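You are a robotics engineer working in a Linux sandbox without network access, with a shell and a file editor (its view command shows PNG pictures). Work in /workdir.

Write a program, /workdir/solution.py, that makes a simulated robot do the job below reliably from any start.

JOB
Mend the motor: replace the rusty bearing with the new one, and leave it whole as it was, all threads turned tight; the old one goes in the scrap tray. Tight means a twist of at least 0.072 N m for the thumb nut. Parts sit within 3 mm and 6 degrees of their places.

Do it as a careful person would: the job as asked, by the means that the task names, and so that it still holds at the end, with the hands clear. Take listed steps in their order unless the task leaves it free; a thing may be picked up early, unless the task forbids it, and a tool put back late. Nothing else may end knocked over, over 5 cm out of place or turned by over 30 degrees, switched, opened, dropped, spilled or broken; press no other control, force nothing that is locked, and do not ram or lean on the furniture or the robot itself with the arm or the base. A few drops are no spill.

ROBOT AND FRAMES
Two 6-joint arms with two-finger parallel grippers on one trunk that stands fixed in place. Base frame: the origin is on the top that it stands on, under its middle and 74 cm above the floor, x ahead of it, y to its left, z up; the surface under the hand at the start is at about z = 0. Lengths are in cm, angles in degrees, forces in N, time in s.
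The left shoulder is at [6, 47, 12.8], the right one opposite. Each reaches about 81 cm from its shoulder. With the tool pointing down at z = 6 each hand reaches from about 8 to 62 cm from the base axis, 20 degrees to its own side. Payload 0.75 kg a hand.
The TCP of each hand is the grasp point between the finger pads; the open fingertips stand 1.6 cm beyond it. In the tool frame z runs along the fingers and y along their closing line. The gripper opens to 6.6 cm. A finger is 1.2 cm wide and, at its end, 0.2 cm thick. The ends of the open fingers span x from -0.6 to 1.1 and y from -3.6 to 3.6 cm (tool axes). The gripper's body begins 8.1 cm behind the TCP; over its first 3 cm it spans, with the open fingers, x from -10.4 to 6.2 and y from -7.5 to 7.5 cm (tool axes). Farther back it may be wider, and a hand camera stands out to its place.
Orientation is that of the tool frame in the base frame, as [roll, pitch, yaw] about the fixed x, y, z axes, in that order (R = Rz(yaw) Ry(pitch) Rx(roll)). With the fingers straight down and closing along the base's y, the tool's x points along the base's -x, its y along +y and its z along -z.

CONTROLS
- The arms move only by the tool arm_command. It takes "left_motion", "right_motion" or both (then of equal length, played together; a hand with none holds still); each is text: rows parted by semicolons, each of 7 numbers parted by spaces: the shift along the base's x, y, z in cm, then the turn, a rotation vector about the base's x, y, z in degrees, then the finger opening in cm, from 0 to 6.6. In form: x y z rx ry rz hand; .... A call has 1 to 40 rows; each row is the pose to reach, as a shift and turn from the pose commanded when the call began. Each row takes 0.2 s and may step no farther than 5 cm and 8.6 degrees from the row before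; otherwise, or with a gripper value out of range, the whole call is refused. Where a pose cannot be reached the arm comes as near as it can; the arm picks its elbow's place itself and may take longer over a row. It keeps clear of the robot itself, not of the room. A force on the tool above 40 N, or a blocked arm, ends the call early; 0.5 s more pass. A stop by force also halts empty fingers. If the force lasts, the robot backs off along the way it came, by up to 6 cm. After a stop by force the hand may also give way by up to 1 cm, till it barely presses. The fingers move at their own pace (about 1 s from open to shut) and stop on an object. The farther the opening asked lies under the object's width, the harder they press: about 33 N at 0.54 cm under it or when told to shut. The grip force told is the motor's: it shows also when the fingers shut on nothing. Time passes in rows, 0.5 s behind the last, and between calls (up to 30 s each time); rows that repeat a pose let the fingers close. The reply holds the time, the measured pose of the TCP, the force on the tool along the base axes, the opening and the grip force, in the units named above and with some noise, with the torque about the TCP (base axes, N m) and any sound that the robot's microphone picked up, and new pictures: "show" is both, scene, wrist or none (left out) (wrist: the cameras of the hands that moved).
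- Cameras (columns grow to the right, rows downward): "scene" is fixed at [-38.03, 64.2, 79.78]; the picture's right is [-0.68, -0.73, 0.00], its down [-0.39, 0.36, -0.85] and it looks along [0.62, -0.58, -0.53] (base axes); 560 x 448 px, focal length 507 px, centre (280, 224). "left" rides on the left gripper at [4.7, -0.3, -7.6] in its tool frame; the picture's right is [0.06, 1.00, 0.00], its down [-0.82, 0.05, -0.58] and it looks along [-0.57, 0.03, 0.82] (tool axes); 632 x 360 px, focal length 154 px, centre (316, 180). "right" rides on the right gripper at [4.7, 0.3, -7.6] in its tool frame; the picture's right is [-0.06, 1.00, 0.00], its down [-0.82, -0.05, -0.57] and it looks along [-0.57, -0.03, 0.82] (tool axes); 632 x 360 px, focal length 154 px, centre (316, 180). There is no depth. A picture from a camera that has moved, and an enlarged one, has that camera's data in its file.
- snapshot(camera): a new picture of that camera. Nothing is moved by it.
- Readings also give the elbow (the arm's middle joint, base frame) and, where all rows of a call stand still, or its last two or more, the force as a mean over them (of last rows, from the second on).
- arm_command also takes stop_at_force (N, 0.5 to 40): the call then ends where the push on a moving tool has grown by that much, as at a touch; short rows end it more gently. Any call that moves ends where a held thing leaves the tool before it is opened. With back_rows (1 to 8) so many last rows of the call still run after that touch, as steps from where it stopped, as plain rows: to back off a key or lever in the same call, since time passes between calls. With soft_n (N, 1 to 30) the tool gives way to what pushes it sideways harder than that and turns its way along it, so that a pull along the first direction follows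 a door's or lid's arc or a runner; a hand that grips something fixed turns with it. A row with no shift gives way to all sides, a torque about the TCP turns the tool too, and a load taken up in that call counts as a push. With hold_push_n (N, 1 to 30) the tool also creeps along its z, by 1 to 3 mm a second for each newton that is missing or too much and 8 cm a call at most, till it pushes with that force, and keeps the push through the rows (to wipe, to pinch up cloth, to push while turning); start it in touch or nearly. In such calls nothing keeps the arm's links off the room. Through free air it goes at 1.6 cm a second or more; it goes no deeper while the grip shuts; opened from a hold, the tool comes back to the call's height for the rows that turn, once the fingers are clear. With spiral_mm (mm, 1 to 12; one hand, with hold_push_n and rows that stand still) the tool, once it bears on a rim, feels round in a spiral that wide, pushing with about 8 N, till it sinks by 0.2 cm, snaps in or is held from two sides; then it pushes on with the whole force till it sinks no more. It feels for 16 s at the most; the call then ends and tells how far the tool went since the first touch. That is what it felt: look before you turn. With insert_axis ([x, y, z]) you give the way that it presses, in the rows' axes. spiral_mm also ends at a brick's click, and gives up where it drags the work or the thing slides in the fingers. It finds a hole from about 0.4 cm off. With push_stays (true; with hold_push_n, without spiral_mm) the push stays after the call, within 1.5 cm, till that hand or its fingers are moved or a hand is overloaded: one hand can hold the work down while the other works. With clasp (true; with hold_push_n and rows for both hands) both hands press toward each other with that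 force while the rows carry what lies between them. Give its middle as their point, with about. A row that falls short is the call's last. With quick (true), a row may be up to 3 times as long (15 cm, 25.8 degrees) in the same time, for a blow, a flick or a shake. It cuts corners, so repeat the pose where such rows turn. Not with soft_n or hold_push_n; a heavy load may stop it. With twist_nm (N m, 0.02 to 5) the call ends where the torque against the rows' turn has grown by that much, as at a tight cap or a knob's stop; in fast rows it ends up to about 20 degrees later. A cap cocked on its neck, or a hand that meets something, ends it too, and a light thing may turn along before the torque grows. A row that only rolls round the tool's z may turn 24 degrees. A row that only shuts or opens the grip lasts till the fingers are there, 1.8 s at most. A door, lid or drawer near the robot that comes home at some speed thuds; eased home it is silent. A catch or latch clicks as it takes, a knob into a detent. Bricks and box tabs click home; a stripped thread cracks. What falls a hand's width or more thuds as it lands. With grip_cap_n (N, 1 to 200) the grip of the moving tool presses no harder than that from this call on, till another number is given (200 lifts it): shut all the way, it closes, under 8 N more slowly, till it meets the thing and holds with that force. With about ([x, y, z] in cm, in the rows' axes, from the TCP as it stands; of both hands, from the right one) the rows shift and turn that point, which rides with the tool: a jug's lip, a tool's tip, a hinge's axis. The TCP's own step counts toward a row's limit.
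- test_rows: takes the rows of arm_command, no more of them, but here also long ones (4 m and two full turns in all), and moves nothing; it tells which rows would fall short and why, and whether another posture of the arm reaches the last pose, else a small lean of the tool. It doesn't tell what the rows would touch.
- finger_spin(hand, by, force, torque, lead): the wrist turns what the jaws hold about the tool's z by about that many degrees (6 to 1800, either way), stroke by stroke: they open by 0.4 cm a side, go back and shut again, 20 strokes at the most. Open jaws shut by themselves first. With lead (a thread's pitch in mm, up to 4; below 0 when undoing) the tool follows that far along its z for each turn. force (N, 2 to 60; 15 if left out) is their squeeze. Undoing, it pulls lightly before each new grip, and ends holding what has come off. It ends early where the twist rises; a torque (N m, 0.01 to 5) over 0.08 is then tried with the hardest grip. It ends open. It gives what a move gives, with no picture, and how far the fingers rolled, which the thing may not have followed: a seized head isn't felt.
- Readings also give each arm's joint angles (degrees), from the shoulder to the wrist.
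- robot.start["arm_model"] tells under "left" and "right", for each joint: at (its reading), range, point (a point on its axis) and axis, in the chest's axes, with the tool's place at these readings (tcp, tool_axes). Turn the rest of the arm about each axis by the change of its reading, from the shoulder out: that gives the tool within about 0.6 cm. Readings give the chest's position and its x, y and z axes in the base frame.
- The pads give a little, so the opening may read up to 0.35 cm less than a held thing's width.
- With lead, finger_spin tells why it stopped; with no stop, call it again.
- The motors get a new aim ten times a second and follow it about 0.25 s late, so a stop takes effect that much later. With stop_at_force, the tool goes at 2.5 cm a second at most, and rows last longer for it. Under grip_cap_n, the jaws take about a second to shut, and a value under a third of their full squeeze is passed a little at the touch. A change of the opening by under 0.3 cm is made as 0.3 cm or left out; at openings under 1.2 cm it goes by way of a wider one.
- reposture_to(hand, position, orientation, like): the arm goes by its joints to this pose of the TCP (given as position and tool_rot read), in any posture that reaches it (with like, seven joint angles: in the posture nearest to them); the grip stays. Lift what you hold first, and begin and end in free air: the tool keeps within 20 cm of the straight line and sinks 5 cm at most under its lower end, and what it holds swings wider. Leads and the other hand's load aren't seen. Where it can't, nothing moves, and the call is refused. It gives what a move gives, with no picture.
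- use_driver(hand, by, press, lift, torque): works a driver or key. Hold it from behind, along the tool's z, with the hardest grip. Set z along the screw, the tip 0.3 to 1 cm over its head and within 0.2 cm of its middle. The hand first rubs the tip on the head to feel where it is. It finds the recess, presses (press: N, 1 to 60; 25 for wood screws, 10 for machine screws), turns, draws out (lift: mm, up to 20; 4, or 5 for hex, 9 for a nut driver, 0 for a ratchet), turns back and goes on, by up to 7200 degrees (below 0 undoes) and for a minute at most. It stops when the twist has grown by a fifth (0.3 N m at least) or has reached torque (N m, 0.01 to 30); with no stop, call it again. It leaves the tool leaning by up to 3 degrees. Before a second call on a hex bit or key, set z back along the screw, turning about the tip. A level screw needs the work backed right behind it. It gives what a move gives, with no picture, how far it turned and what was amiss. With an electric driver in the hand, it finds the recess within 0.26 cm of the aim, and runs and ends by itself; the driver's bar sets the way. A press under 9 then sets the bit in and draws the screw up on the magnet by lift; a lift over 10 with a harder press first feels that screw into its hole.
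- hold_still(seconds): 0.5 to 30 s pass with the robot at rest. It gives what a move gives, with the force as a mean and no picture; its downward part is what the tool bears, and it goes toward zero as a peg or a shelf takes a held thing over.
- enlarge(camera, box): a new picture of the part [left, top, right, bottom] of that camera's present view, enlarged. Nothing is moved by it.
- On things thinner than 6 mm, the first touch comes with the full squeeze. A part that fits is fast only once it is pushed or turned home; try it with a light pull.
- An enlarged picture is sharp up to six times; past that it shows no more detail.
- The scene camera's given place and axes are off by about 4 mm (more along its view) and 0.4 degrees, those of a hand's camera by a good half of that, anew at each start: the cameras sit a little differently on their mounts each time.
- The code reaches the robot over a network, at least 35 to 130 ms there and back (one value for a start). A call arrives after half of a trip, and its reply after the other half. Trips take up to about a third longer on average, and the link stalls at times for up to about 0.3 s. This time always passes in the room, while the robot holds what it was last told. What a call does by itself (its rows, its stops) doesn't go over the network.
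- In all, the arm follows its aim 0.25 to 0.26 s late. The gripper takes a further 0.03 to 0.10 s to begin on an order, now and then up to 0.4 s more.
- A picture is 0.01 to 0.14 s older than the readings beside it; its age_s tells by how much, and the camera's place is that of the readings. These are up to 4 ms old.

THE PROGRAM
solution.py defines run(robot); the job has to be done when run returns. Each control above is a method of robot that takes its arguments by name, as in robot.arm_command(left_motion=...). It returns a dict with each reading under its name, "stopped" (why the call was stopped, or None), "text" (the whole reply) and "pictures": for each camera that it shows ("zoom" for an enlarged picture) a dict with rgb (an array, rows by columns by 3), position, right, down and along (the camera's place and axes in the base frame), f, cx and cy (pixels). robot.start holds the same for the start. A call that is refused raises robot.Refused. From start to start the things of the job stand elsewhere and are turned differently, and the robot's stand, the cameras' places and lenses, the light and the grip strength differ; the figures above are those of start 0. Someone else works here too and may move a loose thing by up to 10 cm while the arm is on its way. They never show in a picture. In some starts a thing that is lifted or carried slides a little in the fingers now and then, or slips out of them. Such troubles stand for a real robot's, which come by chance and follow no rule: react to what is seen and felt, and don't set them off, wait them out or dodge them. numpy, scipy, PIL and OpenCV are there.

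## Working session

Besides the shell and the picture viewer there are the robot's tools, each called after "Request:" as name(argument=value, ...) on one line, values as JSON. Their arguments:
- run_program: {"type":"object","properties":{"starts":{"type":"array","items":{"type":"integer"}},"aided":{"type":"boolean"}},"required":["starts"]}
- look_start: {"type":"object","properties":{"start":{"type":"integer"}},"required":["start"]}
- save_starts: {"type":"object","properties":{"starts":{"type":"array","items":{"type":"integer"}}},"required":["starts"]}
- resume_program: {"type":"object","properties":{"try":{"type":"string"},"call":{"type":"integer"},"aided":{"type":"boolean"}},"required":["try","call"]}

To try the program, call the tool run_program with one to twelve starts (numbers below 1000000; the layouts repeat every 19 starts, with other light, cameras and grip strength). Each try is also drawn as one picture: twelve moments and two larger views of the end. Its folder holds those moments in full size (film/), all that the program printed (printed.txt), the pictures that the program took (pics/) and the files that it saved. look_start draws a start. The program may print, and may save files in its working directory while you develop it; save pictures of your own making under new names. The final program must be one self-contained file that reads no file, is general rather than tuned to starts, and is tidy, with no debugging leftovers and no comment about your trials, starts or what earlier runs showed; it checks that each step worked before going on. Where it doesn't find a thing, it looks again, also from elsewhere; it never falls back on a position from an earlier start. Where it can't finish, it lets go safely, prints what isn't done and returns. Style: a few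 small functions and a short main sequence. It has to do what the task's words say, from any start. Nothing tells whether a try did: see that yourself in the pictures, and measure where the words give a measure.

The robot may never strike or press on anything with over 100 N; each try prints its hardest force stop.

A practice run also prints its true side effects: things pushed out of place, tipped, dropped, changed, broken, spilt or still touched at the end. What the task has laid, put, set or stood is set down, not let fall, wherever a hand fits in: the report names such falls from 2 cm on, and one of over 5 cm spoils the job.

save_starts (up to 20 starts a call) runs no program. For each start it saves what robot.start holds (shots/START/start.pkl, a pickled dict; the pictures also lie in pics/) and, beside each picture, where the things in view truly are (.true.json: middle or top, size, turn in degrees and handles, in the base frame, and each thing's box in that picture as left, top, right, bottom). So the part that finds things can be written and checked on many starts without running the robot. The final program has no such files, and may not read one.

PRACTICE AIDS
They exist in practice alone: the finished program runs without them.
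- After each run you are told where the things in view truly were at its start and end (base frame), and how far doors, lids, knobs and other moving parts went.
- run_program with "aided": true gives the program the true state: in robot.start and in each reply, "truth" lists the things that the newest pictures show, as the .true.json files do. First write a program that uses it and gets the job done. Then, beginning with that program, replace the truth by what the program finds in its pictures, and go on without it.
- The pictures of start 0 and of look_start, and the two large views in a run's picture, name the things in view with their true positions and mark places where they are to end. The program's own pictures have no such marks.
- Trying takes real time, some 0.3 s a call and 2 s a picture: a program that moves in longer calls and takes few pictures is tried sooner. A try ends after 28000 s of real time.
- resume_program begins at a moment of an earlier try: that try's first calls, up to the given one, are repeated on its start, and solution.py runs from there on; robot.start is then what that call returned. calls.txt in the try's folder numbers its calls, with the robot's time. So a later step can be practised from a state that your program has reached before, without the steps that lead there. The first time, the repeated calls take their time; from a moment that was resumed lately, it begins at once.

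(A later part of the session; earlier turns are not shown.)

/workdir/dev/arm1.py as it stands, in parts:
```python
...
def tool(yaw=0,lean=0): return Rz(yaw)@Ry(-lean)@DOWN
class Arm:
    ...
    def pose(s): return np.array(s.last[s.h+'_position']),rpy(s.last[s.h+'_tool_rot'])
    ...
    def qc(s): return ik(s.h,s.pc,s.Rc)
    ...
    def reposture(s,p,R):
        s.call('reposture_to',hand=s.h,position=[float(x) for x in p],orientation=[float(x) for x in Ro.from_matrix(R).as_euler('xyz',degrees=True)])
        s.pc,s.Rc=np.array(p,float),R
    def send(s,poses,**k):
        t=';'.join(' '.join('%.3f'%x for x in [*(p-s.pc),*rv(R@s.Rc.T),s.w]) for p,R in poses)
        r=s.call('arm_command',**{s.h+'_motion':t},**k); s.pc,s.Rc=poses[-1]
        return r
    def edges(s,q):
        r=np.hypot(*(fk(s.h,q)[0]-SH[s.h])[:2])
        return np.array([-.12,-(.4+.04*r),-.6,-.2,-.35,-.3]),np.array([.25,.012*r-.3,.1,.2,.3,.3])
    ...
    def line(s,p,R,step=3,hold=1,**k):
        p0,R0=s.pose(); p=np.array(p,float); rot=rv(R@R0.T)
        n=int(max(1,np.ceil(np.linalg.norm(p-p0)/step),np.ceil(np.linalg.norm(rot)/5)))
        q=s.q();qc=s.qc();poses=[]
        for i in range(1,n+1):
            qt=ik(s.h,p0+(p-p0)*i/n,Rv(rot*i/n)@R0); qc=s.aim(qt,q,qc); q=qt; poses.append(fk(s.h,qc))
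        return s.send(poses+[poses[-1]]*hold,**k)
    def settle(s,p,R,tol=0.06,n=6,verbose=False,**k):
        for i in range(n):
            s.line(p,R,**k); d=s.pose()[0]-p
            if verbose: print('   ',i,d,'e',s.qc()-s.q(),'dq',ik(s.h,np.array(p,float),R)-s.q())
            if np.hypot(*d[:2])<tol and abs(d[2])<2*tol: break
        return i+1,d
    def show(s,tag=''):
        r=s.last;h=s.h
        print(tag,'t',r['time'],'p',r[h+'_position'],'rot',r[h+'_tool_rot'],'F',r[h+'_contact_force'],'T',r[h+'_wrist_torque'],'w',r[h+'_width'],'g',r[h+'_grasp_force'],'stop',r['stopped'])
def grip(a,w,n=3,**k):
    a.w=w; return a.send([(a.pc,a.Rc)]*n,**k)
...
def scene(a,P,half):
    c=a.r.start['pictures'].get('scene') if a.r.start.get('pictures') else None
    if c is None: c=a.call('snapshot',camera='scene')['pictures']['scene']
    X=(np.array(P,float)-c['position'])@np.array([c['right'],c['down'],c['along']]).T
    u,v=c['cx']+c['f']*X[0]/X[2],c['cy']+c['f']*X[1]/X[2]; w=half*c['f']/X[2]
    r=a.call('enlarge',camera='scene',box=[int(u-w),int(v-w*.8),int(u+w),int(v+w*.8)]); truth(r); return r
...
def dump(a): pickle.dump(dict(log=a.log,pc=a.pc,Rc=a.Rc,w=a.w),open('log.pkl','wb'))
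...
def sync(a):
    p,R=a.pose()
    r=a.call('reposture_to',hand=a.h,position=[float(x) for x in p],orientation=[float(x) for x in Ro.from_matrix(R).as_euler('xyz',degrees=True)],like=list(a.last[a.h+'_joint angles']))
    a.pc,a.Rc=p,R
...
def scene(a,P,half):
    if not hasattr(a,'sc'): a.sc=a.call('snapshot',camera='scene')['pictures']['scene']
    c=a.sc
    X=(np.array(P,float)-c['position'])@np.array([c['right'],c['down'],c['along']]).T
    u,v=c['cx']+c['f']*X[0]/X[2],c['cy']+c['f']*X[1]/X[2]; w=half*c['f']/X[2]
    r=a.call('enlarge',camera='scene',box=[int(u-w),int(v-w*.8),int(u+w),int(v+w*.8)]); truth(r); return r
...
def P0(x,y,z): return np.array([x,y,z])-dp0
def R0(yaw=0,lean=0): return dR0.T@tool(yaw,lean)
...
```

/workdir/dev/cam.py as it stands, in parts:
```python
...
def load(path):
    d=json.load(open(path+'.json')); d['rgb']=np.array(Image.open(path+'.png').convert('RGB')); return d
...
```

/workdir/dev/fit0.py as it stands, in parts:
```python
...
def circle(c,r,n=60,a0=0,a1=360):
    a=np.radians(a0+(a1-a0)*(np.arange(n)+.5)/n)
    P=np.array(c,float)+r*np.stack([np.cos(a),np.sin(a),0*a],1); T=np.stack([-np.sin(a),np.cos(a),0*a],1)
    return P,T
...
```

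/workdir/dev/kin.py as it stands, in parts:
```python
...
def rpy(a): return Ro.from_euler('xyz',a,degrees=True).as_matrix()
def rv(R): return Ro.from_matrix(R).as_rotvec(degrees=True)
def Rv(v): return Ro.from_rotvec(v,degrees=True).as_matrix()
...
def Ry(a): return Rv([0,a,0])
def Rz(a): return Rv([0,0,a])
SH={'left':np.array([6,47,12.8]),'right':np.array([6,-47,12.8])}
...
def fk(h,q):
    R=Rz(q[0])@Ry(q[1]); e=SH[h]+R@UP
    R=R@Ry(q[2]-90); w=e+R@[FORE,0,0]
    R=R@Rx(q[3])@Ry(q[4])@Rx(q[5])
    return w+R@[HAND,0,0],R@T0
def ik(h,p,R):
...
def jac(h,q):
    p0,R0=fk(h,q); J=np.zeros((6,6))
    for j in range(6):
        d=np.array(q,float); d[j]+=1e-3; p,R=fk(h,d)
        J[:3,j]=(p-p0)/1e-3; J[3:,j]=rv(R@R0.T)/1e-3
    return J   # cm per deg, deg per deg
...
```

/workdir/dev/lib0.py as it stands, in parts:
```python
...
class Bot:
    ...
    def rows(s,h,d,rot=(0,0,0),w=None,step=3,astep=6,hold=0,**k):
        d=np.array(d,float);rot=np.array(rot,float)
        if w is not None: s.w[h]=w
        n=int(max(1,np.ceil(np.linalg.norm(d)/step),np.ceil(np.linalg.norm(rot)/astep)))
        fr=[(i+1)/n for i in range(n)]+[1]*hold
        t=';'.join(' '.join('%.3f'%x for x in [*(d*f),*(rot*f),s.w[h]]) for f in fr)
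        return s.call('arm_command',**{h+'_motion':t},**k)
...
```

View /tmp/m.png

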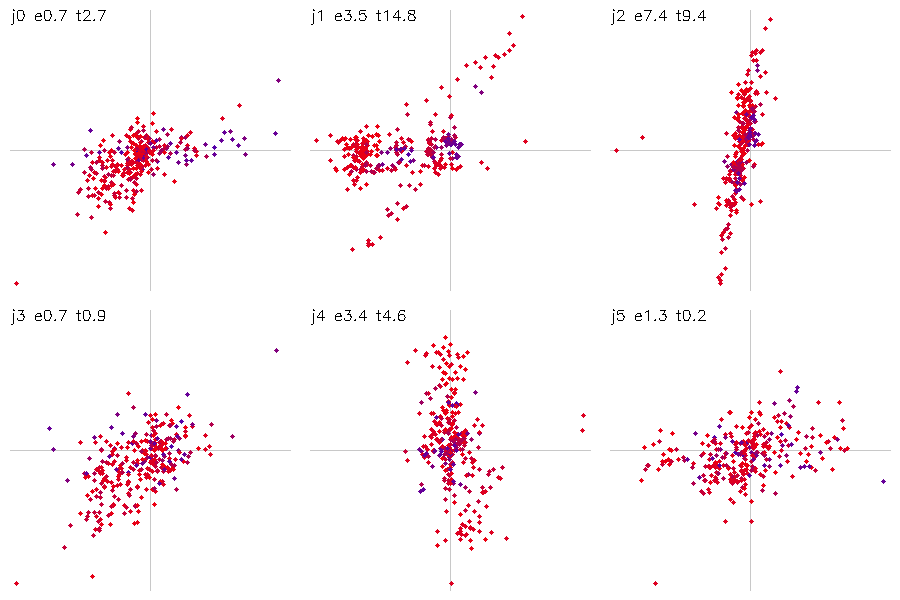

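```bash
cd /workdir; cat >> dev/arm1.py <<'EOF'
K=np.array([43,265,227,10.4,37,10.4])*np.pi/180
_send=Arm.send
def send2(s,poses,**k):
    r=_send(s,poses,**k)
    if r['stopped']: print('STOP',r['stopped']); s.pc,s.Rc=s.pose()
    return r
Arm.send=send2
def force(a,xy,R,F,lead=.15,rows=2):
    p,_=a.pose(); q=a.q(); t=np.array([*xy,p[2]+np.sign(F)*lead]); qt=ik(a.h,t,R)
    lo,hi=a.edges(qt); J=jac(a.h,qt); d=np.linalg.solve(J,[0,0,np.sign(F),0,0,0])
    s=np.clip(d/.4,-1,1); qc=qt+(lo+hi)/2+s*(hi-lo)/2+J[2]*F*.573/K
    q0=a.qc(); n=int(max(rows,np.ceil(abs(qc-q0).max()/1.0)))
    a.send([fk(a.h,q0+(qc-q0)*(i+1)/n) for i in range(n)]); r=a.last
    print('   F',F,np.round(a.pose()[0],2),r[a.h+'_contact_force'],'tilt',np.round(rv(a.pose()[1]@R.T),1),'e',np.round(a.qc()-a.q(),1),r[a.h+'_width'],[l for l in r['text'].splitlines() if 'heard' in l] or '')
def unload(a):
    q=a.q(); lo,hi=a.edges(q); qc=q+(lo+hi)/2; q0=a.qc(); n=int(max(2,np.ceil(abs(qc-q0).max()/1.0)))
    a.send([fk(a.h,q0+(qc-q0)*(i+1)/n) for i in range(n)]); a.show('  unload')
EOF
cat > solution.py <<'EOF'
import sys,os,time
sys.path.insert(0,'/workdir/dev')
from arm1 import *
def run(robot):
    a=Arm(robot,'right',[]); a.last=robot.hold_still(seconds=.5); sync(a)
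    R=R0(60); a.w=1.7; xy=np.array([25.8,-1.95])
    a.settle([*xy,19.5],R,n=3,tol=.1); a.line([*xy,16.3],R,step=.6); a.show(); scene(a,[25,-1,14],5)
    for F in (-3,-3,-3,-6,-10,-15,-20,-25,-25,-30,-30): force(a,xy,R,F)
    scene(a,[25,-1,14],5); unload(a); a.line([*xy,22],R); scene(a,[25,-1,14],5)
    a.w=5.6
    p=np.array([27.24,-56.07,3.5]); a.line(P0(22,-30,22),R); a.line(p+[0,0,15],R); a.settle(p+[0,0,4],R,n=2); a.settle(p,R,n=3); a.show(); grip(a,0,n=1); a.show('grip')
    a.line(p+[0,0,12],R); a.line(P0(22,-40,15),R); a.line(P0(24,-15,23),R); a.line(P0(25,-1,23),R); a.settle(np.array([*xy,21.5]),R,n=3); a.show(); scene(a,[25,-1,16],8)
    dump(a)
EOF
```

```text
(no output)
```

Request:
resume_program(try="016_start0", call=436, aided=true)

```text
start 0: the program ran to its end; ended at 521 s after 39 calls; force stops 1, the hardest at 40 N; side effects: mo shield is still touched; picture: runs/017_start0/film.png
truly, at the start (base frame, cm): new bearing middle [9.5, -6.6, 0.8], turned -85.0 degrees; fan wheel middle [25.0, -1.0, 14.8], turned -90.0 degrees; fan cowl middle [25.0, -1.0, 14.3], turned -90.0 degrees; scrap tray top [22.8, -25.6, 0.4], turned 146.0 degrees; scrap tray middle [22.8, -25.6, 1.4], turned 146.0 degrees; leaflet middle [49.1, -6.4, 13.3], turned -87.0 degrees
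truly, at the end (base frame, cm): new bearing middle [25.0, -1.0, 12.2], turned -43.0 degrees; end shield middle [25.7, -0.8, 18.6], turned -81.0 degrees; fan wheel middle [4.3, -27.2, 1.1], turned -91.0 degrees; thumb nut middle [32.1, -25.1, 0.8], turned 105.0 degrees; thumb nut middle [34.5, -19.2, 0.9], turned 141.0 degrees; thumb nut middle [30.9, -13.7, 0.9], turned 146.0 degrees; fan collar middle [14.0, -18.3, 0.6], turned -92.0 degrees; fan cowl middle [34.6, -40.1, 5.1], turned -91.0 degrees; rusty bearing middle [22.6, -26.4, 1.2], turned -90.0 degrees; scrap tray top [22.2, -26.4, 0.4], turned 138.0 degrees; leaflet middle [49.1, -6.4, 13.3], turned -87.0 degrees; scrap tray middle [22.2, -26.4, 1.4], turned 138.0 degrees
 t 482.8 p [25.85, -2.02, 16.05] rot [-178.0, -3.5, -116.8] F [5.9, 13.8, 2.9] T [-0.25, 0.15, 0.02] w 1.7 g 0.0 stop None
    [('new bearing', 25.0, -1.0, 13.2, -43.0, 3), ('end shield', 28.2, -56.2, 1.5, -91.0, 0), ('fan wheel', 4.3, -27.2, 1.1, -91.0, 0), ('thumb nut', 32.1, -25.1, 0.8, 105.0, 90), ('thumb nut', 34.5, -19.2, 0.9, 141.0, 0), ('thumb nut', 30.9, -13.7, 0.9, 146.0, 0), ('fan collar', 14.0, -18.3, 0.6, -92.0, 0), ('fan cowl', 34.6, -40.1, 5.1, -91.0, 0), ('rusty bearing', 22.6, -26.4, 1.2, -90.0, 0)]
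   F -3 [25.85 -1.99 15.88] [3.3, 7.3, 9.3] tilt [ 0.1 -0.1 -0. ] e [ 0.1 -0.6  0.   0.1 -0.1  0. ] 1.7 
   F -3 [25.88 -2.02 15.8 ] [5.2, 10.6, 13.3] tilt [ 0.1 -0.1 -0. ] e [ 0.2 -0.5  0.1  0.1 -0.3  0.1] 1.72 
   F -3 [25.88 -2.02 15.8 ] [4.7, 8.8, 12.9] tilt [ 0.2 -0.1 -0. ] e [ 0.2 -0.4  0.2  0.1 -0.3  0.1] 1.72 
   F -6 [25.88 -2.03 15.8 ] [3.0, 4.0, 12.6] tilt [ 0.4 -0.2 -0. ] e [ 0.2  0.1  0.   0.3 -0.   0.1] 1.72 
   F -10 [25.87 -2.02 15.81] [-0.6, -2.1, 11.3] tilt [ 0.4 -0.2 -0. ] e [ 0.1  0.5  0.4  0.4 -0.1  0.1] 1.72 
   F -15 [25.87 -2.03 15.8 ] [4.5, 6.7, 20.5] tilt [ 0.4 -0.2 -0. ] e [ 0.2  1.1  0.7  0.6 -0.1  0.1] 1.72 
   F -20 [25.85 -2.03 15.69] [1.5, -0.7, 19.2] tilt [ 0.5  0.1 -0.2] e [0.3 1.6 0.8 0.4 0.  0.1] 1.72 
   F -25 [25.84 -2.04 15.27] [5.6, 5.9, 22.8] tilt [ 0.5  0.1 -0.3] e [ 0.3  2.2  0.5  0.5  0.5 -0. ] 1.72 
   F -25 [25.85 -2.04 14.85] [4.0, 5.8, 23.2] tilt [ 0.5  0.1 -0.3] e [ 0.3  2.3  0.6  0.5  0.5 -0. ] 1.72 
STOP stopped in row 2 (right hand): the force on the tool passed its limit at 40 N (the readings are from after the stop); the commanded pose is now the measured one
   F -30 [25.89 -2.02 14.78] [2.3, 5.5, 6.5] tilt [ 0.8  0.2 -0.3] e [0. 0. 0. 0. 0. 0.] 1.72 
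   F -30 [25.87 -2.03 14.81] [7.9, 11.5, 30.0] tilt [ 1.   0.1 -0.3] e [0.3 3.3 1.3 0.6 0.2 0. ] 1.72 
    [('new bearing', 25.0, -1.0, 12.2, -43.0, 1)]
  unload t 495.9 p [25.94, -2.0, 14.96] rot [-178.3, -2.1, -117.0] F [0.8, -0.3, -3.0] T [0.11, 0.01, -0.01] w 1.7 g 0.2 stop None
 t 508.5 p [27.3, -55.92, 4.21] rot [-178.0, -2.5, -116.2] F [-5.4, 0.6, 0.3] T [-0.09, -0.03, 0.06] w 5.61 g 0.0 stop None
grip t 510.1 p [27.34, -55.87, 4.19] rot [-178.0, -2.5, -116.2] F [-7.9, 2.4, 2.1] T [0.15, -0.07, 0.0] w 4.14 g 32.3 stop None
 t 520.9 p [25.76, -2.14, 21.51] rot [-177.8, -3.4, -116.9] F [5.1, 12.9, 3.2] T [0.03, -0.07, 0.0] w 4.14 g 32.9 stop None
    [('end shield', 25.7, -0.8, 18.6, -81.0, 4)]
```

```bash
cd /workdir; python3 - <<'EOF'
import pickle,numpy as np
d=pickle.load(open('runs/017_start0/log.pkl','rb'))
for n,k,r in d['log'][-17:]:
    if 'right_position' in r: print(n,r['time'],r['right_position'],r['right_tool_rot'],r['right_contact_force'],r['right_width'],r['stopped'],k.get('right_motion','').split(';')[-1])
EOF
cat runs/017_start0/calls.txt | tail -18 | tr '\n' ';'
```

```text
arm_command 500.1 [22.71, -31.11, 23.69] [-177.7, -1.0, -116.5] [4.6, 5.6, 3.0] 5.61 None -3.050 -29.684 0.871 1.135 -1.140 -0.324 5.600
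arm_command 502.7 [27.42, -56.31, 19.56] [-177.3, -2.0, -116.4] [-5.0, 3.7, -3.1] 5.61 None 5.087 -24.985 -4.068 -2.099 -0.056 0.104 5.600
arm_command 504.4 [26.99, -55.83, 8.19] [-177.6, -2.4, -116.4] [-0.3, -0.9, 4.3] 5.61 None -0.647 0.609 -11.939 0.156 1.648 0.257 5.600
arm_command 505.4 [27.55, -55.99, 8.24] [-177.7, -2.5, -116.1] [-5.0, 1.4, -1.6] 5.61 None 0.969 -0.284 0.497 -0.337 -0.970 0.122 5.600
arm_command 506.6 [27.17, -56.02, 4.32] [-178.0, -2.3, -116.6] [0.2, 0.5, 4.7] 5.61 None -0.894 -0.099 -4.467 0.504 0.973 -0.928 5.600
arm_command 507.5 [26.93, -55.84, 3.98] [-178.5, -2.5, -116.2] [1.1, -0.7, 3.4] 5.61 None -0.265 0.344 -0.209 0.183 0.505 0.585 5.600
arm_command 508.5 [27.3, -55.92, 4.21] [-178.0, -2.5, -116.2] [-5.4, 0.6, 0.3] 5.61 None 0.767 -0.166 0.428 -0.365 -1.032 0.247 5.600
arm_command 510.1 [27.34, -55.87, 4.19] [-178.0, -2.5, -116.2] [-7.9, 2.4, 2.1] 4.14 None 0.000 0.000 0.000 0.000 0.000 0.000 0.000
arm_command 511.7 [27.06, -55.87, 16.72] [-178.3, -1.4, -116.2] [1.9, -0.6, -6.9] 4.14 None -0.289 0.066 13.177 0.426 -1.303 -0.157 0.000
arm_command 513.7 [22.57, -41.12, 15.72] [-177.6, -3.0, -116.4] [-0.9, -1.0, 2.1] 4.14 None -4.708 14.859 -1.686 -0.843 1.558 -0.197 0.000
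arm_command 516.2 [24.63, -15.59, 23.54] [-178.2, -3.0, -117.1] [-4.2, -8.0, -6.9] 4.14 None 1.972 25.665 8.209 0.880 0.376 -0.698 0.000
arm_command 518.0 [25.85, -1.68, 23.27] [-177.9, -3.1, -117.0] [-5.8, -15.6, -8.5] 4.14 None 1.188 13.679 0.109 0.206 -0.348 0.390 0.000
arm_command 519.0 [25.82, -1.76, 21.68] [-178.1, -2.6, -116.6] [6.5, 17.1, 5.3] 4.14 None -0.109 -0.434 -0.008 2.365 -0.750 0.320 0.000
arm_command 519.9 [25.87, -1.76, 21.84] [-177.9, -2.2, -116.7] [7.4, 17.4, 5.1] 4.14 None 0.159 -0.075 0.210 0.184 -0.511 -0.738 0.000
arm_command 520.9 [25.76, -2.14, 21.51] [-177.8, -3.4, -116.9] [5.1, 12.9, 3.2] 4.14 None -0.190 -0.271 -0.761 -1.948 1.275 0.116 0.000
458 497.3 s arm_command;459 497.3 s enlarge;460 500.1 s arm_command;461 502.7 s arm_command;462 504.4 s arm_command;463 505.4 s arm_command;464 506.6 s arm_command;465 507.5 s arm_command;466 508.5 s arm_command;467 510.1 s arm_command;468 511.7 s arm_command;469 513.7 s arm_command;470 516.2 s arm_command;471 518.0 s arm_command;472 519.0 s arm_command;473 519.9 s arm_command;474 520.9 s arm_command;475 521.0 s enlarge;
```

```bash
cd /workdir
cat > solution.py <<'EOF'
import sys,os,time
sys.path.insert(0,'/workdir/dev')
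from arm1 import *
def run(robot):
    out=[]
    for h,sg in (('right',-1),('left',1)):
        a=Arm(robot,h,[]); a.last=robot.hold_still(seconds=.5)
        for P in ([(24,sg*14,33),(22,sg*2,22.5)],[(22,sg*14,24),(20,sg*30,24),(20,sg*30,10)])[:2 if h=='right' else 1]:
            a.reposture(np.array(P[0],float),tool(-sg*50))
            for p in P[1:]: a.line(p,tool(-sg*50))
            q0=a.qc(); seq=[]
            st=np.array([.1,-.25,-.15,.1,.1,.15])
            for k in list(range(1,14))+list(range(12,-6,-1))+list(range(-4,10)):
                qc=q0+st*k; a.send([fk(h,qc)]); seq.append([*qc,*a.q()])
            out.append(np.array(seq))
        a.line((24,sg*35,33),tool(-sg*50))
    pickle.dump(out,open('id.pkl','wb'))
EOF
```

```text
(no output)
```

Request:
run_program(starts=[0,1], aided=true)

```text
start 0: the program ran to its end; ended at 124 s after 146 calls; force stops 0; side effects: none; picture: runs/018_start0/film.png
truly, at the start (base frame, cm): new bearing middle [9.5, -6.6, 0.8], turned -85.0 degrees; fan wheel middle [25.0, -1.0, 14.8], turned -90.0 degrees; fan cowl middle [25.0, -1.0, 14.3], turned -90.0 degrees; scrap tray top [22.8, -25.6, 0.4], turned 146.0 degrees; scrap tray middle [22.8, -25.6, 1.4], turned 146.0 degrees; leaflet middle [49.1, -6.4, 13.3], turned -87.0 degrees
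truly, at the end (base frame, cm): new bearing middle [9.5, -6.6, 0.8], turned -85.0 degrees; fan wheel middle [25.0, -1.0, 14.8], turned -90.0 degrees; fan cowl middle [25.0, -1.0, 14.3], turned -90.0 degrees; scrap tray top [22.8, -25.6, 0.4], turned 146.0 degrees; scrap tray middle [22.8, -25.6, 1.4], turned 146.0 degrees; leaflet middle [49.1, -6.4, 13.3], turned -87.0 degrees

start 1: the program crashed; ended at 40 s after 49 calls; force stops 1, the hardest at 40 N; side effects: none; picture: runs/018_start1/film.png
truly, at the start (base frame, cm): new bearing middle [26.3, -12.2, 0.8], turned -168.0 degrees; fan wheel middle [30.0, 4.0, 14.8], turned -90.0 degrees; thumb nut middle [27.3, -0.7, 12.5], turned -90.0 degrees; fan cowl middle [30.0, 4.0, 14.3], turned -90.0 degrees; scrap tray top [37.4, -21.8, 0.4], turned -65.0 degrees; scrap tray middle [37.4, -21.8, 1.4], turned -65.0 degrees; leaflet middle [53.3, 12.6, 13.3], turned -88.0 degrees
truly, at the end (base frame, cm): new bearing middle [26.3, -12.2, 0.8], turned -168.0 degrees; fan wheel middle [30.0, 4.0, 14.8], turned -90.0 degrees; thumb nut middle [27.3, -0.7, 12.5], turned -90.0 degrees; fan cowl middle [30.0, 4.0, 14.3], turned -90.0 degrees; scrap tray top [37.4, -21.8, 0.4], turned -65.0 degrees; leaflet middle [53.3, 12.6, 13.3], turned -88.0 degrees; scrap tray middle [37.4, -21.8, 1.4], turned -65.0 degrees
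STOP stopped in row 6 (right hand): the force on the tool passed its limit at 40 N (the readings are from after the stop) (hand on the other arm); the commanded pose is now the measured one
Traceback (most recent call last):
  File "solution.py", line 9, in run
    a.reposture(np.array(P[0],float),tool(-sg*50))
    ~~~~~~~~~~~^^^^^^^^^^^^^^^^^^^^^^^^^^^^^^^^^^^
  File "/workdir/dev/arm1.py", line 17, in reposture
    s.call('reposture_to',hand=s.h,position=[float(x) for x in p],orientation=[float(x) for x in Ro.from_matrix(R).as_euler('xyz',degrees=True)])
    ~~~~~~^^^^^^^^^^^^^^^^^^^^^^^^^^^^^^^^^^^^^^^^^^^^^^^^^^^^^^^^^^^^^^^^^^^^^^^^^^^^^^^^^^^^^^^^^^^^^^^^^^^^^^^^^^^^^^^^^^^^^^^^^^^^^^^^^^^^^^^
  File "/workdir/dev/arm1.py", line 13, in call
    r=getattr(s.r,name)(**k)
Refused: it found no way there; nothing moved
```

```bash
cd /workdir; cat > dev/pl.py <<'EOF'
import pickle,numpy as np,cv2,sys
O=pickle.load(open(sys.argv[1],'rb'))
im=np.full((260*len(O),1500,3),255,np.uint8)
for i,S in enumerate(O):
    for j in range(6):
        qc=S[:,j]-S[0,j]; q=S[:,6+j]-S[0,j]; lo=min(qc.min(),q.min()); hi=max(qc.max(),q.max()); ox,oy=250*j+10,260*i+250
        f=lambda k,v:(int(ox+230*k/len(S)),int(oy-230*(v-lo)/(hi-lo)))
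        for k in range(len(S)):
            cv2.circle(im,f(k,qc[k]),1,(0,0,0),-1); cv2.circle(im,f(k,q[k]),2,(0,0,255),-1)
        cv2.putText(im,f'j{j} span {hi-lo:.1f} q={S[0,6+j]:.0f}',(ox,oy-235),0,.45,(200,0,0))
cv2.imwrite('/tmp/m.png',im)
EOF
python3 dev/pl.py runs/018_start0/id.pkl
```

```text
(no output)
```

View /tmp/m.png

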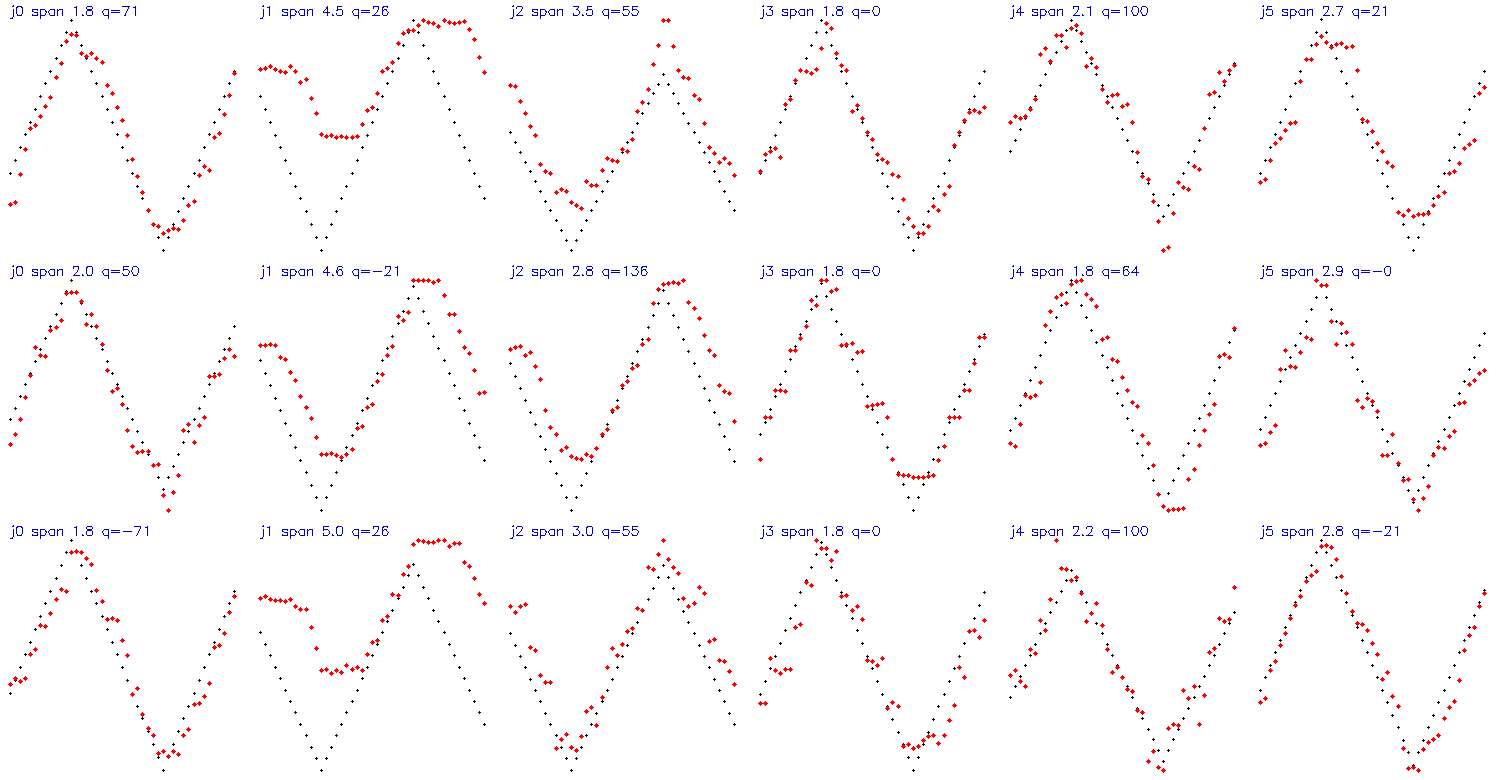

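```bash
cd /workdir; cat > dev/arm2.py <<'EOF'
from kin import *
import pickle
np.set_printoptions(precision=2,suppress=True,linewidth=200)
DOWN=np.diag([-1.,1,-1])
def tool(yaw=0,lean=0): return Rz(yaw)@Ry(-lean)@DOWN
K=np.array([43,265,227,10.4,37,10.4])*np.pi/180
class Arm:
    def __init__(s,robot,h):
        s.r=robot; s.h=h; s.log=[]; s.read(robot.hold_still(seconds=.5)); s.w=s.width; s.sync()
    def read(s,r):
        s.last=r; s.p=np.array(r[s.h+'_position']); s.R=rpy(r[s.h+'_tool_rot']); s.q=ik(s.h,s.p,s.R); s.width=r[s.h+'_width']
    def call(s,name,**k):
        r=getattr(s.r,name)(**k)
        if 'right_position' in r: s.read(r)
        s.log.append((name,k,r,getattr(s,'qc',None))); return r
    def sync(s):
        q=s.q.copy()
        s.call('reposture_to',hand=s.h,position=s.p.tolist(),orientation=list(s.last[s.h+'_tool_rot']),like=list(s.last[s.h+'_joint angles']))
        s.qc=q; s.aim=s.q.copy(); s.side=np.array([0,1.,1,0,0,0])
    def play(s,q):
        r=np.hypot(*(fk(s.h,q)[0]-SH[s.h])[:2])
        return np.array([.1,.13+.014*r,.17,.08,.1,.15])
    def sag(s,q):
        r=np.hypot(*(fk(s.h,q)[0]-SH[s.h])[:2])
        return np.array([0,-.35-.014*r,-.35,0,0,0])
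    def send(s,Q,**k):
        p0,R0=fk(s.h,s.qc); rows=[]
        for q in Q:
            p,R=fk(s.h,q); rows.append(' '.join('%.3f'%x for x in [*(p-p0),*rv(R@R0.T),s.w]))
        s.qc=Q[-1]
        r=s.call('arm_command',**{s.h+'_motion':';'.join(rows)},**k)
        if r['stopped']: print('STOP',r['stopped']); s.sync()
        return r
    def follow(s,path,hold=0,**k):
        q=s.q; qc=s.qc; Q=[]
        for qt in path:
            d=qt-q; side=np.clip(s.side+d/.03,-1,1)
            qc=qc+d+side*s.play(qt)-s.side*s.play(q)+s.sag(qt)-s.sag(q); q=qt; s.side=side; Q.append(qc)
        return s.send(Q+[Q[-1]]*hold,**k)
    def line(s,p,R,step=3,**k):
        p=np.array(p,float); rot=rv(R@s.R.T)
        n=int(max(1,np.ceil(np.linalg.norm(p-s.p)/step),np.ceil(np.linalg.norm(rot)/5)))
        return s.follow([ik(s.h,s.p+(p-s.p)*i/n,Rv(rot*i/n)@s.R) for i in range(1,n+1)],**k)
    def nudge(s,xy,joints,tol=.04,n=8,gain=.8):
        out=[]
        for i in range(n):
            e=xy-s.p[:2]; out.append(np.hypot(*e))
            if np.hypot(*e)<tol: break
            J=jac(s.h,s.q)[:2][:,joints]; d=np.linalg.solve(J,e); d[np.linalg.norm(J,axis=0)*abs(d)<tol*.5]=0
            dq=np.zeros(6); dq[joints]=d*gain; s.follow([s.q+dq])
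        return out
EOF
cat > solution.py <<'EOF'
import sys,os,time
sys.path.insert(0,'/workdir/dev')
from arm2 import *
def run(robot):
    rng=np.random.default_rng(1)
    L=Arm(robot,'left'); L.line((26,42,33),tool(0))
    a=Arm(robot,'right'); R=tool(50)
    a.line((22,-14,32),R)
    for P in ((22,-14,24),(22,1,24),(22,1,22.5),(22,1,21.5),(22,1,24),(22,-20,24),(22,-35,20),(22,-35,12),(22,-35,8),(22,-35,7),(22,-35,10),(35,-28,20),(35,-28,10),(35,-28,8),(22,-14,24),(22,1,24),(22,1,22.5)):
        a.line(P,R); print(P,a.p-P,np.round(rv(a.R@R.T),1),'e',a.qc-a.q)
    for joints in ([0,4],[3,4]):
        for k in range(6):
            t=np.array([22,1])+rng.uniform(-.25,.25,2); q=a.q; print(joints,np.array(a.nudge(t,joints))*10,'dq',a.q-q)
        a.line((22,1,22.5),R)
    for k in range(4):
        a.send([a.qc]*3); print(a.p)
EOF
```

```text
(no output)
```

Request:
run_program(starts=[0], aided=true)

```text
start 0: the program ran to its end; ended at 80 s after 86 calls; force stops 0; side effects: none; picture: runs/019_start0/film.png
truly, at the start (base frame, cm): new bearing middle [9.5, -6.6, 0.8], turned -85.0 degrees; fan wheel middle [25.0, -1.0, 14.8], turned -90.0 degrees; fan cowl middle [25.0, -1.0, 14.3], turned -90.0 degrees; scrap tray top [22.8, -25.6, 0.4], turned 146.0 degrees; scrap tray middle [22.8, -25.6, 1.4], turned 146.0 degrees; leaflet middle [49.1, -6.4, 13.3], turned -87.0 degrees
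truly, at the end (base frame, cm): new bearing middle [9.5, -6.6, 0.8], turned -85.0 degrees; end shield middle [25.7, -1.0, 12.1], turned -90.0 degrees; fan wheel middle [25.0, -1.0, 14.8], turned -90.0 degrees; thumb nut middle [22.3, 3.7, 12.5], turned -90.0 degrees; thumb nut middle [22.3, -5.7, 12.5], turned -90.0 degrees; fan cowl middle [25.0, -1.0, 14.3], turned -90.0 degrees; scrap tray top [22.8, -25.6, 0.4], turned 146.0 degrees; leaflet middle [49.1, -6.4, 13.3], turned -87.0 degrees; scrap tray middle [22.8, -25.6, 1.4], turned 146.0 degrees
2  0.1] e [ 0.1  -2.41  0.97 -0.02 -0.87  0.14]
(22, 1, 24) [ 0.11 -0.2   0.09] [ 0.3 -0.1  0. ] e [ 0.28 -0.07 -1.04 -0.    0.28  0.33]
(22, 1, 22.5) [ 0.02  0.17 -0.13] [-0.3  0.1  0.1] e [ 0.25 -2.66  0.65  0.03 -0.67  0.39]
(22, 1, 21.5) [-0.12  0.02 -0.17] [0.1 0.1 0. ] e [ 0.04 -2.42 -0.09 -0.12 -0.13  0.27]
(22, 1, 24) [-0.06 -0.16  0.24] [ 0.1 -0.3 -0.1] e [-0.17 -0.05 -1.19  0.11  0.34 -0.14]
(22, -20, 24) [-0.02  0.29  0.24] [ 0.4 -0.   0.1] e [-0.38 -1.43 -0.14  0.13 -0.   -0.25]
(22, -35, 20) [-0.04  0.16  0.04] [-0.1 -0.1 -0.3] e [-0.91 -1.22  0.01  0.06 -0.02 -1.09]
(22, -35, 12) [ 0.03 -0.22  0.25] [ 0.2 -0.4  0.1] e [-0.45  0.36 -0.01  0.33 -0.31 -0.57]
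(22, -35, 8) [ 0.1  -0.02 -0.09] [ 0.4 -0.   0.2] e [ 0.23  0.29 -0.15  0.02  0.15  0.57]
(22, -35, 7) [-0.06 -0.06 -0.09] [-0.   0.4 -0.3] e [ 0.49  0.08 -0.19 -0.4   0.03  0.67]
(22, -35, 10) [-0.11 -0.14 -0.19] [-0.4  0.3 -0.2] e [ 0.51 -0.93 -0.79 -0.28  0.2   0.44]
(35, -28, 20) [-0.17  0.02  0.13] [-0.1 -0.4  0.1] e [-0.06  0.35 -1.09  0.21  0.33 -0.17]
(35, -28, 10) [0.07 0.06 0.26] [0.  0.  0.1] e [-0.08  0.4  -0.26  0.21 -0.4  -0.09]
(35, -28, 8) [ 0.13 -0.05 -0.05] [ 0.1 -0.1  0. ] e [ 0.12  0.27 -0.2   0.18 -0.24  0.43]
(22, -14, 24) [ 0.05 -0.03 -0.45] [-0.3  0.1  0.1] e [ 0.4   0.1  -1.19  0.11  0.47  0.61]
(22, 1, 24) [-0.32 -0.11 -0.12] [-0.4  0.2  0. ] e [ 0.13  0.44 -2.04  0.08  0.48  0.31]
(22, 1, 22.5) [ 0.    0.33 -0.45] [-0.3 -0.   0. ] e [-0.23 -2.29 -0.75  0.06  0.12 -0.12]
[0, 4] [1.05 0.89 0.79 0.64 0.42 0.22] dq [-0.04 -0.29 -0.33  0.02  0.39 -0.03]
[0, 4] [1.69 0.79 0.55 0.34] dq [ 0.23  0.07  0.13 -0.02  0.02 -0.08]
[0, 4] [3.07 1.6  1.42 1.16 0.59 0.66 0.79 0.32] dq [-0.19  0.08 -0.35  0.03  0.9  -0.09]
[0, 4] [2.85 0.95 0.51 0.49 0.93 0.68 0.68 0.2 ] dq [-0.3  -0.16  0.14 -0.02 -0.3   0.1 ]
[0, 4] [2.16 1.31 0.39] dq [0.07 0.01 0.49 0.08 0.22 0.09]
[0, 4] [2.48 1.77 0.56 0.34] dq [-0.01  0.04 -0.72 -0.09 -0.36 -0.04]
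[3, 4] [0.69 0.65 1.01 0.86 0.75 1.23 0.58 0.56] dq [ 0.01 -0.18 -0.27  0.23 -0.08 -0.12]
[3, 4] [2.23 0.42 0.45 0.13] dq [-0.    0.01  0.13 -0.16  0.57  0.06]
[3, 4] [0.75 0.74 0.74 0.58 0.45 0.48 0.28] dq [ 0.04 -0.05  0.27  0.17 -0.07 -0.02]
[3, 4] [1.   0.9  0.55 1.27 0.69 0.26] dq [ 0.    0.15 -0.49 -0.29  0.46 -0.08]
[3, 4] [2.55 1.89 0.25] dq [-0.02 -0.13  0.07 -0.61 -0.35  0.01]
[3, 4] [3.51 2.94 0.88 1.38 1.38 1.01 0.3 ] dq [ 0.02  0.03  0.4   0.62 -1.1  -0.01]
[21.99  0.99 22.47]
[21.99  0.99 22.47]
[21.99  0.99 22.48]
[21.99  0.99 22.48]
```

```bash
cd /workdir; cat >> dev/arm2.py <<'EOF'
    def go(s,p,R,tol=.05,ztol=.15,**k):
        p=np.array(p,float); s.line(p,R,**k)
        for i in range(2):
            if abs(s.p[2]-p[2])>ztol or np.linalg.norm(rv(R@s.R.T))>.7: s.line(p,R)
        s.nudge(p[:2],[0,4],tol=tol)
    def grip(s,w,n=1): s.w=w; s.send([s.qc]*n)
    def show(s,tag=''):
        r=s.last;h=s.h
        print(tag,'t',r['time'],s.p,'F',r[h+'_contact_force'],'T',r[h+'_wrist_torque'],'w',s.width,[l for l in r['text'].splitlines() if 'heard' in l] or '')
    def roll(s,q5,rise=0,step=24,**k):
        d=q5-s.qc[5]; n=int(np.ceil(abs(d)/(step-.1))); dq=np.linalg.solve(jac(s.h,s.q),[0,0,rise,0,0,0]); dq[5]=d
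        return s.send([s.qc+dq*(i+1)/n for i in range(n)],**k)
    def push(s,F,n=2):
        J=jac(s.h,s.q); s.send([s.qc+J[2]*F*.573/K*(i+1)/n for i in range(n)])
dR0=Rv([3.6,.3,-3.3]); dp0=np.array([-.97,1.0,-.15])
def P0(x,y,z): return np.array([x,y,z])-dp0
def R0(yaw=0,lean=0): return dR0.T@tool(yaw,lean)
def zoom(a,box=(211,110,421,230)): return a.call('enlarge',camera=a.h,box=list(box))
def scene(a,P,half,name=None):
    if not hasattr(a,'sc'): a.sc=a.call('snapshot',camera='scene')['pictures']['scene']
    c=a.sc
    X=(np.array(P,float)-c['position'])@np.array([c['right'],c['down'],c['along']]).T
    u,v=c['cx']+c['f']*X[0]/X[2],c['cy']+c['f']*X[1]/X[2]; w=half*c['f']/X[2]
    r=a.call('enlarge',camera='scene',box=[int(u-w),int(v-w*.8),int(u+w),int(v+w*.8)])
    T=[t for t in r['truth'] if t['name']==name]
    if T:
        t=min(T,key=lambda t:np.linalg.norm(np.array(t['centre'])-P)); print('    ',name,t['centre'],t['yaw'],t['tilt']); return t
def dump(a): pickle.dump(a.log,open('log.pkl','wb'))
def lower(a,xy,R,z,step=.4,n=14):
    lag=0
    for k in range(n):
        z0=a.p[2]; a.line([*xy,z0-step],R); lag=max(0,lag+step-(z0-a.p[2])); a.show('   lower lag %.2f'%lag)
        if a.p[2]<z or lag>.9: break
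EOF
cat > solution.py <<'EOF'
import sys,os,time
sys.path.insert(0,'/workdir/dev')
from arm2 import *
def run(robot):
    a=Arm(robot,'right'); R=R0(60); a.w=5.6
    p=np.array([27.24,-56.07,3.3]); a.line(P0(22,-30,22),R); a.line(p+[0,0,15],R); a.go(p+[0,0,3],R); a.go(p,R); a.show(); a.grip(0); a.show('grip'); scene(a,[28,-56,2],8,'end shield')
    a.line(p+[0,0,12],R); scene(a,[28,-56,12],8,'end shield'); a.line(P0(22,-40,15),R); a.line(P0(24,-15,23),R); a.line(P0(25,-1,22),R); a.go([25.8,-1.95,21],R); a.show(); t=scene(a,[25,-1,16],8,'end shield')
    xy=a.p[:2]+[25.7,-1]-t['centre'][:2]; R=Rz(-90-t['yaw']+2)@R
    a.go([*xy,20.5],R); scene(a,[25,-1,16],8,'end shield'); zoom(a,(180,70,452,225))
    a.line([*xy,16.5],R,step=.7); a.show(); scene(a,[25,-1,14],8,'end shield'); zoom(a,(180,70,452,225))
    lower(a,xy,R,12); scene(a,[25,-1,14],8,'end shield'); a.grip(5.6); a.show(); a.line([*xy,20],R); scene(a,[25,-1,14],8,'end shield')
    dump(a)
EOF
```

```text
(no output)
```

Request:
resume_program(try="017_start0", call=459, aided=true)

```text
start 0: the program ran to its end; ended at 546 s after 58 calls; force stops 1, the hardest at 40 N; side effects: none; picture: runs/020_start0/film.png
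truly, at the start (base frame, cm): new bearing middle [9.5, -6.6, 0.8], turned -85.0 degrees; fan wheel middle [25.0, -1.0, 14.8], turned -90.0 degrees; fan cowl middle [25.0, -1.0, 14.3], turned -90.0 degrees; scrap tray top [22.8, -25.6, 0.4], turned 146.0 degrees; scrap tray middle [22.8, -25.6, 1.4], turned 146.0 degrees; leaflet middle [49.1, -6.4, 13.3], turned -87.0 degrees
truly, at the end (base frame, cm): end shield middle [25.7, -1.0, 12.1], turned -89.0 degrees; fan wheel middle [4.3, -27.2, 1.1], turned -91.0 degrees; thumb nut middle [32.1, -25.1, 0.8], turned 105.0 degrees; thumb nut middle [34.5, -19.2, 0.9], turned 141.0 degrees; thumb nut middle [30.9, -13.7, 0.9], turned 146.0 degrees; fan collar middle [14.0, -18.3, 0.6], turned -92.0 degrees; fan cowl middle [34.6, -40.1, 5.1], turned -91.0 degrees; rusty bearing middle [22.6, -26.4, 1.2], turned -90.0 degrees; scrap tray top [22.2, -26.4, 0.4], turned 138.0 degrees; leaflet middle [49.1, -6.4, 13.3], turned -87.0 degrees; scrap tray middle [22.2, -26.4, 1.4], turned 138.0 degrees
 t 514.1 [ 27.19 -56.07   3.11] F [-2.3, 0.4, -3.1] T [0.06, 0.03, -0.02] w 5.61 
grip t 515.6 [ 27.35 -56.07   3.15] F [0.7, 0.7, 0.4] T [0.11, 0.05, 0.0] w 4.22 
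     end shield [28.3, -56.1, 1.6] -89.0 1
     end shield [28.0, -56.0, 13.5] -88.0 3
 t 529.4 [25.76 -1.93 21.4 ] F [2.5, 7.4, -0.8] T [-0.14, 0.12, -0.01] w 4.2 
     end shield [25.7, -0.7, 19.6] -86.0 2
     end shield [25.7, -1.0, 18.8] -89.0 2
 t 536.7 [25.79 -2.32 16.39] F [6.6, 15.3, 1.4] T [-0.21, 0.16, 0.01] w 4.2 
     end shield [25.7, -1.1, 14.5] -89.0 2
   lower lag 0.27 t 537.6 [25.76 -2.22 16.26] F [2.0, 2.6, 1.4] T [-0.22, 0.16, 0.04] w 4.2 
   lower lag 0.55 t 538.4 [25.76 -2.17 16.14] F [-0.3, 2.0, 2.2] T [-0.3, 0.07, -0.02] w 4.2 
   lower lag 0.57 t 539.3 [25.82 -2.24 15.76] F [0.3, 0.7, 2.2] T [-0.22, 0.01, -0.03] w 4.2 
   lower lag 0.57 t 540.1 [25.77 -2.18 15.36] F [1.0, 2.6, 2.8] T [-0.21, 0.06, -0.04] w 4.2 
   lower lag 0.74 t 540.8 [25.76 -2.18 15.13] F [0.3, 1.9, 3.9] T [-0.19, 0.15, -0.16] w 4.2 
   lower lag 0.73 t 541.6 [25.74 -2.16 14.72] F [0.9, 2.8, 3.8] T [-0.18, 0.09, -0.09] w 4.2 
   lower lag 0.78 t 542.4 [25.71 -2.21 14.37] F [0.8, 5.9, 3.6] T [-0.11, 0.06, -0.17] w 4.2 
   lower lag 0.83 t 543.1 [25.68 -2.19 14.02] F [0.1, 2.1, 3.1] T [0.04, 0.02, -0.07] w 4.2 
   lower lag 1.05 t 543.9 [25.69 -2.19 13.84] F [1.6, 11.9, 12.9] T [-0.27, -0.02, -0.15] w 4.18 
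     end shield [25.7, -1.0, 12.1] -89.0 0
 t 544.9 [25.84 -2.52 13.49] F [0.9, 3.0, 3.8] T [-0.24, 0.15, -0.01] w 5.56 
     end shield [25.7, -1.0, 12.1] -89.0 0
```

```bash
cd /workdir; tail -1 runs/020_start0/calls.txt; cat > solution.py <<'EOF'
import sys,os,time
sys.path.insert(0,'/workdir/dev')
from arm2 import *
def run(robot):
    a=Arm(robot,'right'); R=R0(50); a.w=2.8
    p=np.array([34.5,-19.2,1.95])+[.45,-.7,.15]
    a.line(p+[0,0,18],R); a.go(p+[0,0,3],R); a.go(p,R); zoom(a,(263,130,368,190)); a.grip(0); a.show('grip'); zoom(a,(263,130,368,190)); scene(a,[34.5,-19.2,1],4,'thumb nut')
    a.line(p+[0,0,15],R); a.line([31.2,-2,17],R); a.go([31.2,-2,15.6],R); t=scene(a,[30.4,-1,14],4,'thumb nut')
    xy=a.p[:2]+[30.4,-1]-t['centre'][:2]
    a.go([*xy,15.3],R); t=scene(a,[30.4,-1,14],4,'thumb nut'); zoom(a,(263,130,368,190))
    for i in range(5):
        a.line([*xy,a.p[2]-.3],R); a.show('down')
        if a.last['right_contact_force'][2]>9: break
    scene(a,[30.4,-1,14],4,'thumb nut')
    for i in range(10):
        if i: a.grip(2.8); a.roll(-160); a.grip(0); a.show('regrip')
        if i<6: a.roll(160,rise=-.07); a.show('turned')
        else:
            for q5 in range(-120,161,40):
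                a.roll(q5,rise=-.01); print('      ',q5,'e5 %.2f'%(a.qc[5]-a.q[5]),a.last['right_wrist_torque'][2],[l for l in a.last['text'].splitlines() if 'heard' in l] or '',end='')
            print()
        scene(a,[30.4,-1,14],4,'thumb nut')
    a.grip(2.8); a.line(a.p+[0,0,6],a.R); a.roll(0); scene(a,[30.4,-1,14],4,'thumb nut')
    dump(a)
EOF
```

```text
517 546.1 s enlarge
```

Request:
resume_program(try="020_start0", call=517, aided=true)

```text
start 0: the program ran to its end; ended at 678 s after 124 calls; force stops 6, the hardest at 73 N; side effects: none; picture: runs/021_start0/film.png
truly, at the start (base frame, cm): new bearing middle [9.5, -6.6, 0.8], turned -85.0 degrees; fan wheel middle [25.0, -1.0, 14.8], turned -90.0 degrees; fan cowl middle [25.0, -1.0, 14.3], turned -90.0 degrees; scrap tray top [22.8, -25.6, 0.4], turned 146.0 degrees; scrap tray middle [22.8, -25.6, 1.4], turned 146.0 degrees; leaflet middle [49.1, -6.4, 13.3], turned -87.0 degrees
truly, at the end (base frame, cm): end shield middle [25.6, -1.0, 12.1], turned -90.0 degrees; fan wheel middle [4.3, -27.2, 1.1], turned -91.0 degrees; thumb nut middle [32.1, -25.1, 0.8], turned 105.0 degrees; thumb nut middle [30.4, -1.0, 12.6], turned -69.0 degrees; thumb nut middle [30.9, -13.7, 0.9], turned 146.0 degrees; fan collar middle [14.0, -18.3, 0.6], turned -92.0 degrees; fan cowl middle [34.6, -40.1, 5.1], turned -91.0 degrees; rusty bearing middle [22.6, -26.4, 1.2], turned -90.0 degrees; scrap tray top [22.2, -26.4, 0.4], turned 138.0 degrees; leaflet middle [49.1, -6.4, 13.3], turned -87.0 degrees; scrap tray middle [22.2, -26.4, 1.4], turned 138.0 degrees
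1.0, 12.8] -4.0 0
STOP stopped in row 1 (right hand): the force on the tool passed its limit at 50 N (the readings are from after the stop); the commanded pose is now the measured one
regrip t 614.3 [31.93 -1.93 12.42] F [-0.6, -1.2, 1.4] T [0.05, -0.06, -0.01] w 2.73 
STOP stopped in row 8 (right hand): the force on the tool passed its limit at 73 N (the readings are from after the stop); the commanded pose is now the measured one
turned t 617.0 [31.27 -3.45 12.48] F [-1.4, -2.7, 4.4] T [0.32, -0.05, 0.07] w 0.84 
     thumb nut [30.4, -1.0, 12.8] 39.0 0
STOP stopped in row 6 (right hand): the force on the tool passed its limit at 50 N (the readings are from after the stop); the commanded pose is now the measured one
regrip t 621.9 [32.18 -1.8  11.64] F [3.0, 10.2, -0.2] T [-0.28, 0.12, -0.06] w 1.2 
       -120 e5 0.40 -0.06        -80 e5 1.86 0.42 STOP stopped in row 2 (right hand): the force on the tool passed its limit at 49 N (the readings are from after the stop); the commanded pose is now the measured one
       -40 e5 0.06 0.02 STOP stopped in row 3 (right hand): the force on the tool passed its limit at 62 N (the readings are from after the stop); the commanded pose is now the measured one
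       0 e5 0.60 0.11 STOP stopped in row 3 (right hand): the arm was blocked (hand on something outside); the commanded pose is now the measured one
       40 e5 0.25 0.01        80 e5 0.97 0.16        120 e5 1.11 0.13        160 e5 1.01 0.08 
     thumb nut [30.4, -1.0, 12.8] -173.0 0
regrip t 638.8 [31.12 -5.58 12.12] F [-1.2, -8.8, 0.0] T [0.28, -0.2, 0.0] w 0.0 
       -120 e5 0.79 0.0        -80 e5 0.69 -0.02        -40 e5 0.79 -0.01        0 e5 0.55 -0.03        40 e5 0.88 0.0        80 e5 1.28 0.11        120 e5 1.09 0.13        160 e5 0.71 -0.06 
     thumb nut [30.4, -1.0, 12.8] -131.0 0
regrip t 652.4 [31.06 -5.53 12.1 ] F [2.3, -0.3, 4.6] T [0.32, -0.18, -0.05] w 0.0 
       -120 e5 0.66 0.03        -80 e5 0.72 0.01        -40 e5 0.68 0.02        0 e5 0.65 0.01        40 e5 0.94 0.09        80 e5 1.22 0.11        120 e5 1.20 0.11        160 e5 0.63 -0.03 
     thumb nut [30.4, -1.0, 12.7] -102.0 0
regrip t 665.9 [31.16 -5.57 12.03] F [1.8, -3.6, 3.9] T [0.33, -0.19, 0.01] w 0.0 
       -120 e5 0.88 0.03        -80 e5 0.61 0.01        -40 e5 0.51 0.05        0 e5 0.77 -0.06        40 e5 0.83 0.1        80 e5 1.16 0.09        120 e5 1.32 0.14        160 e5 0.91 -0.01 
     thumb nut [30.4, -1.0, 12.6] -69.0 0
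     thumb nut [30.4, -1.0, 12.6] -69.0 0
```

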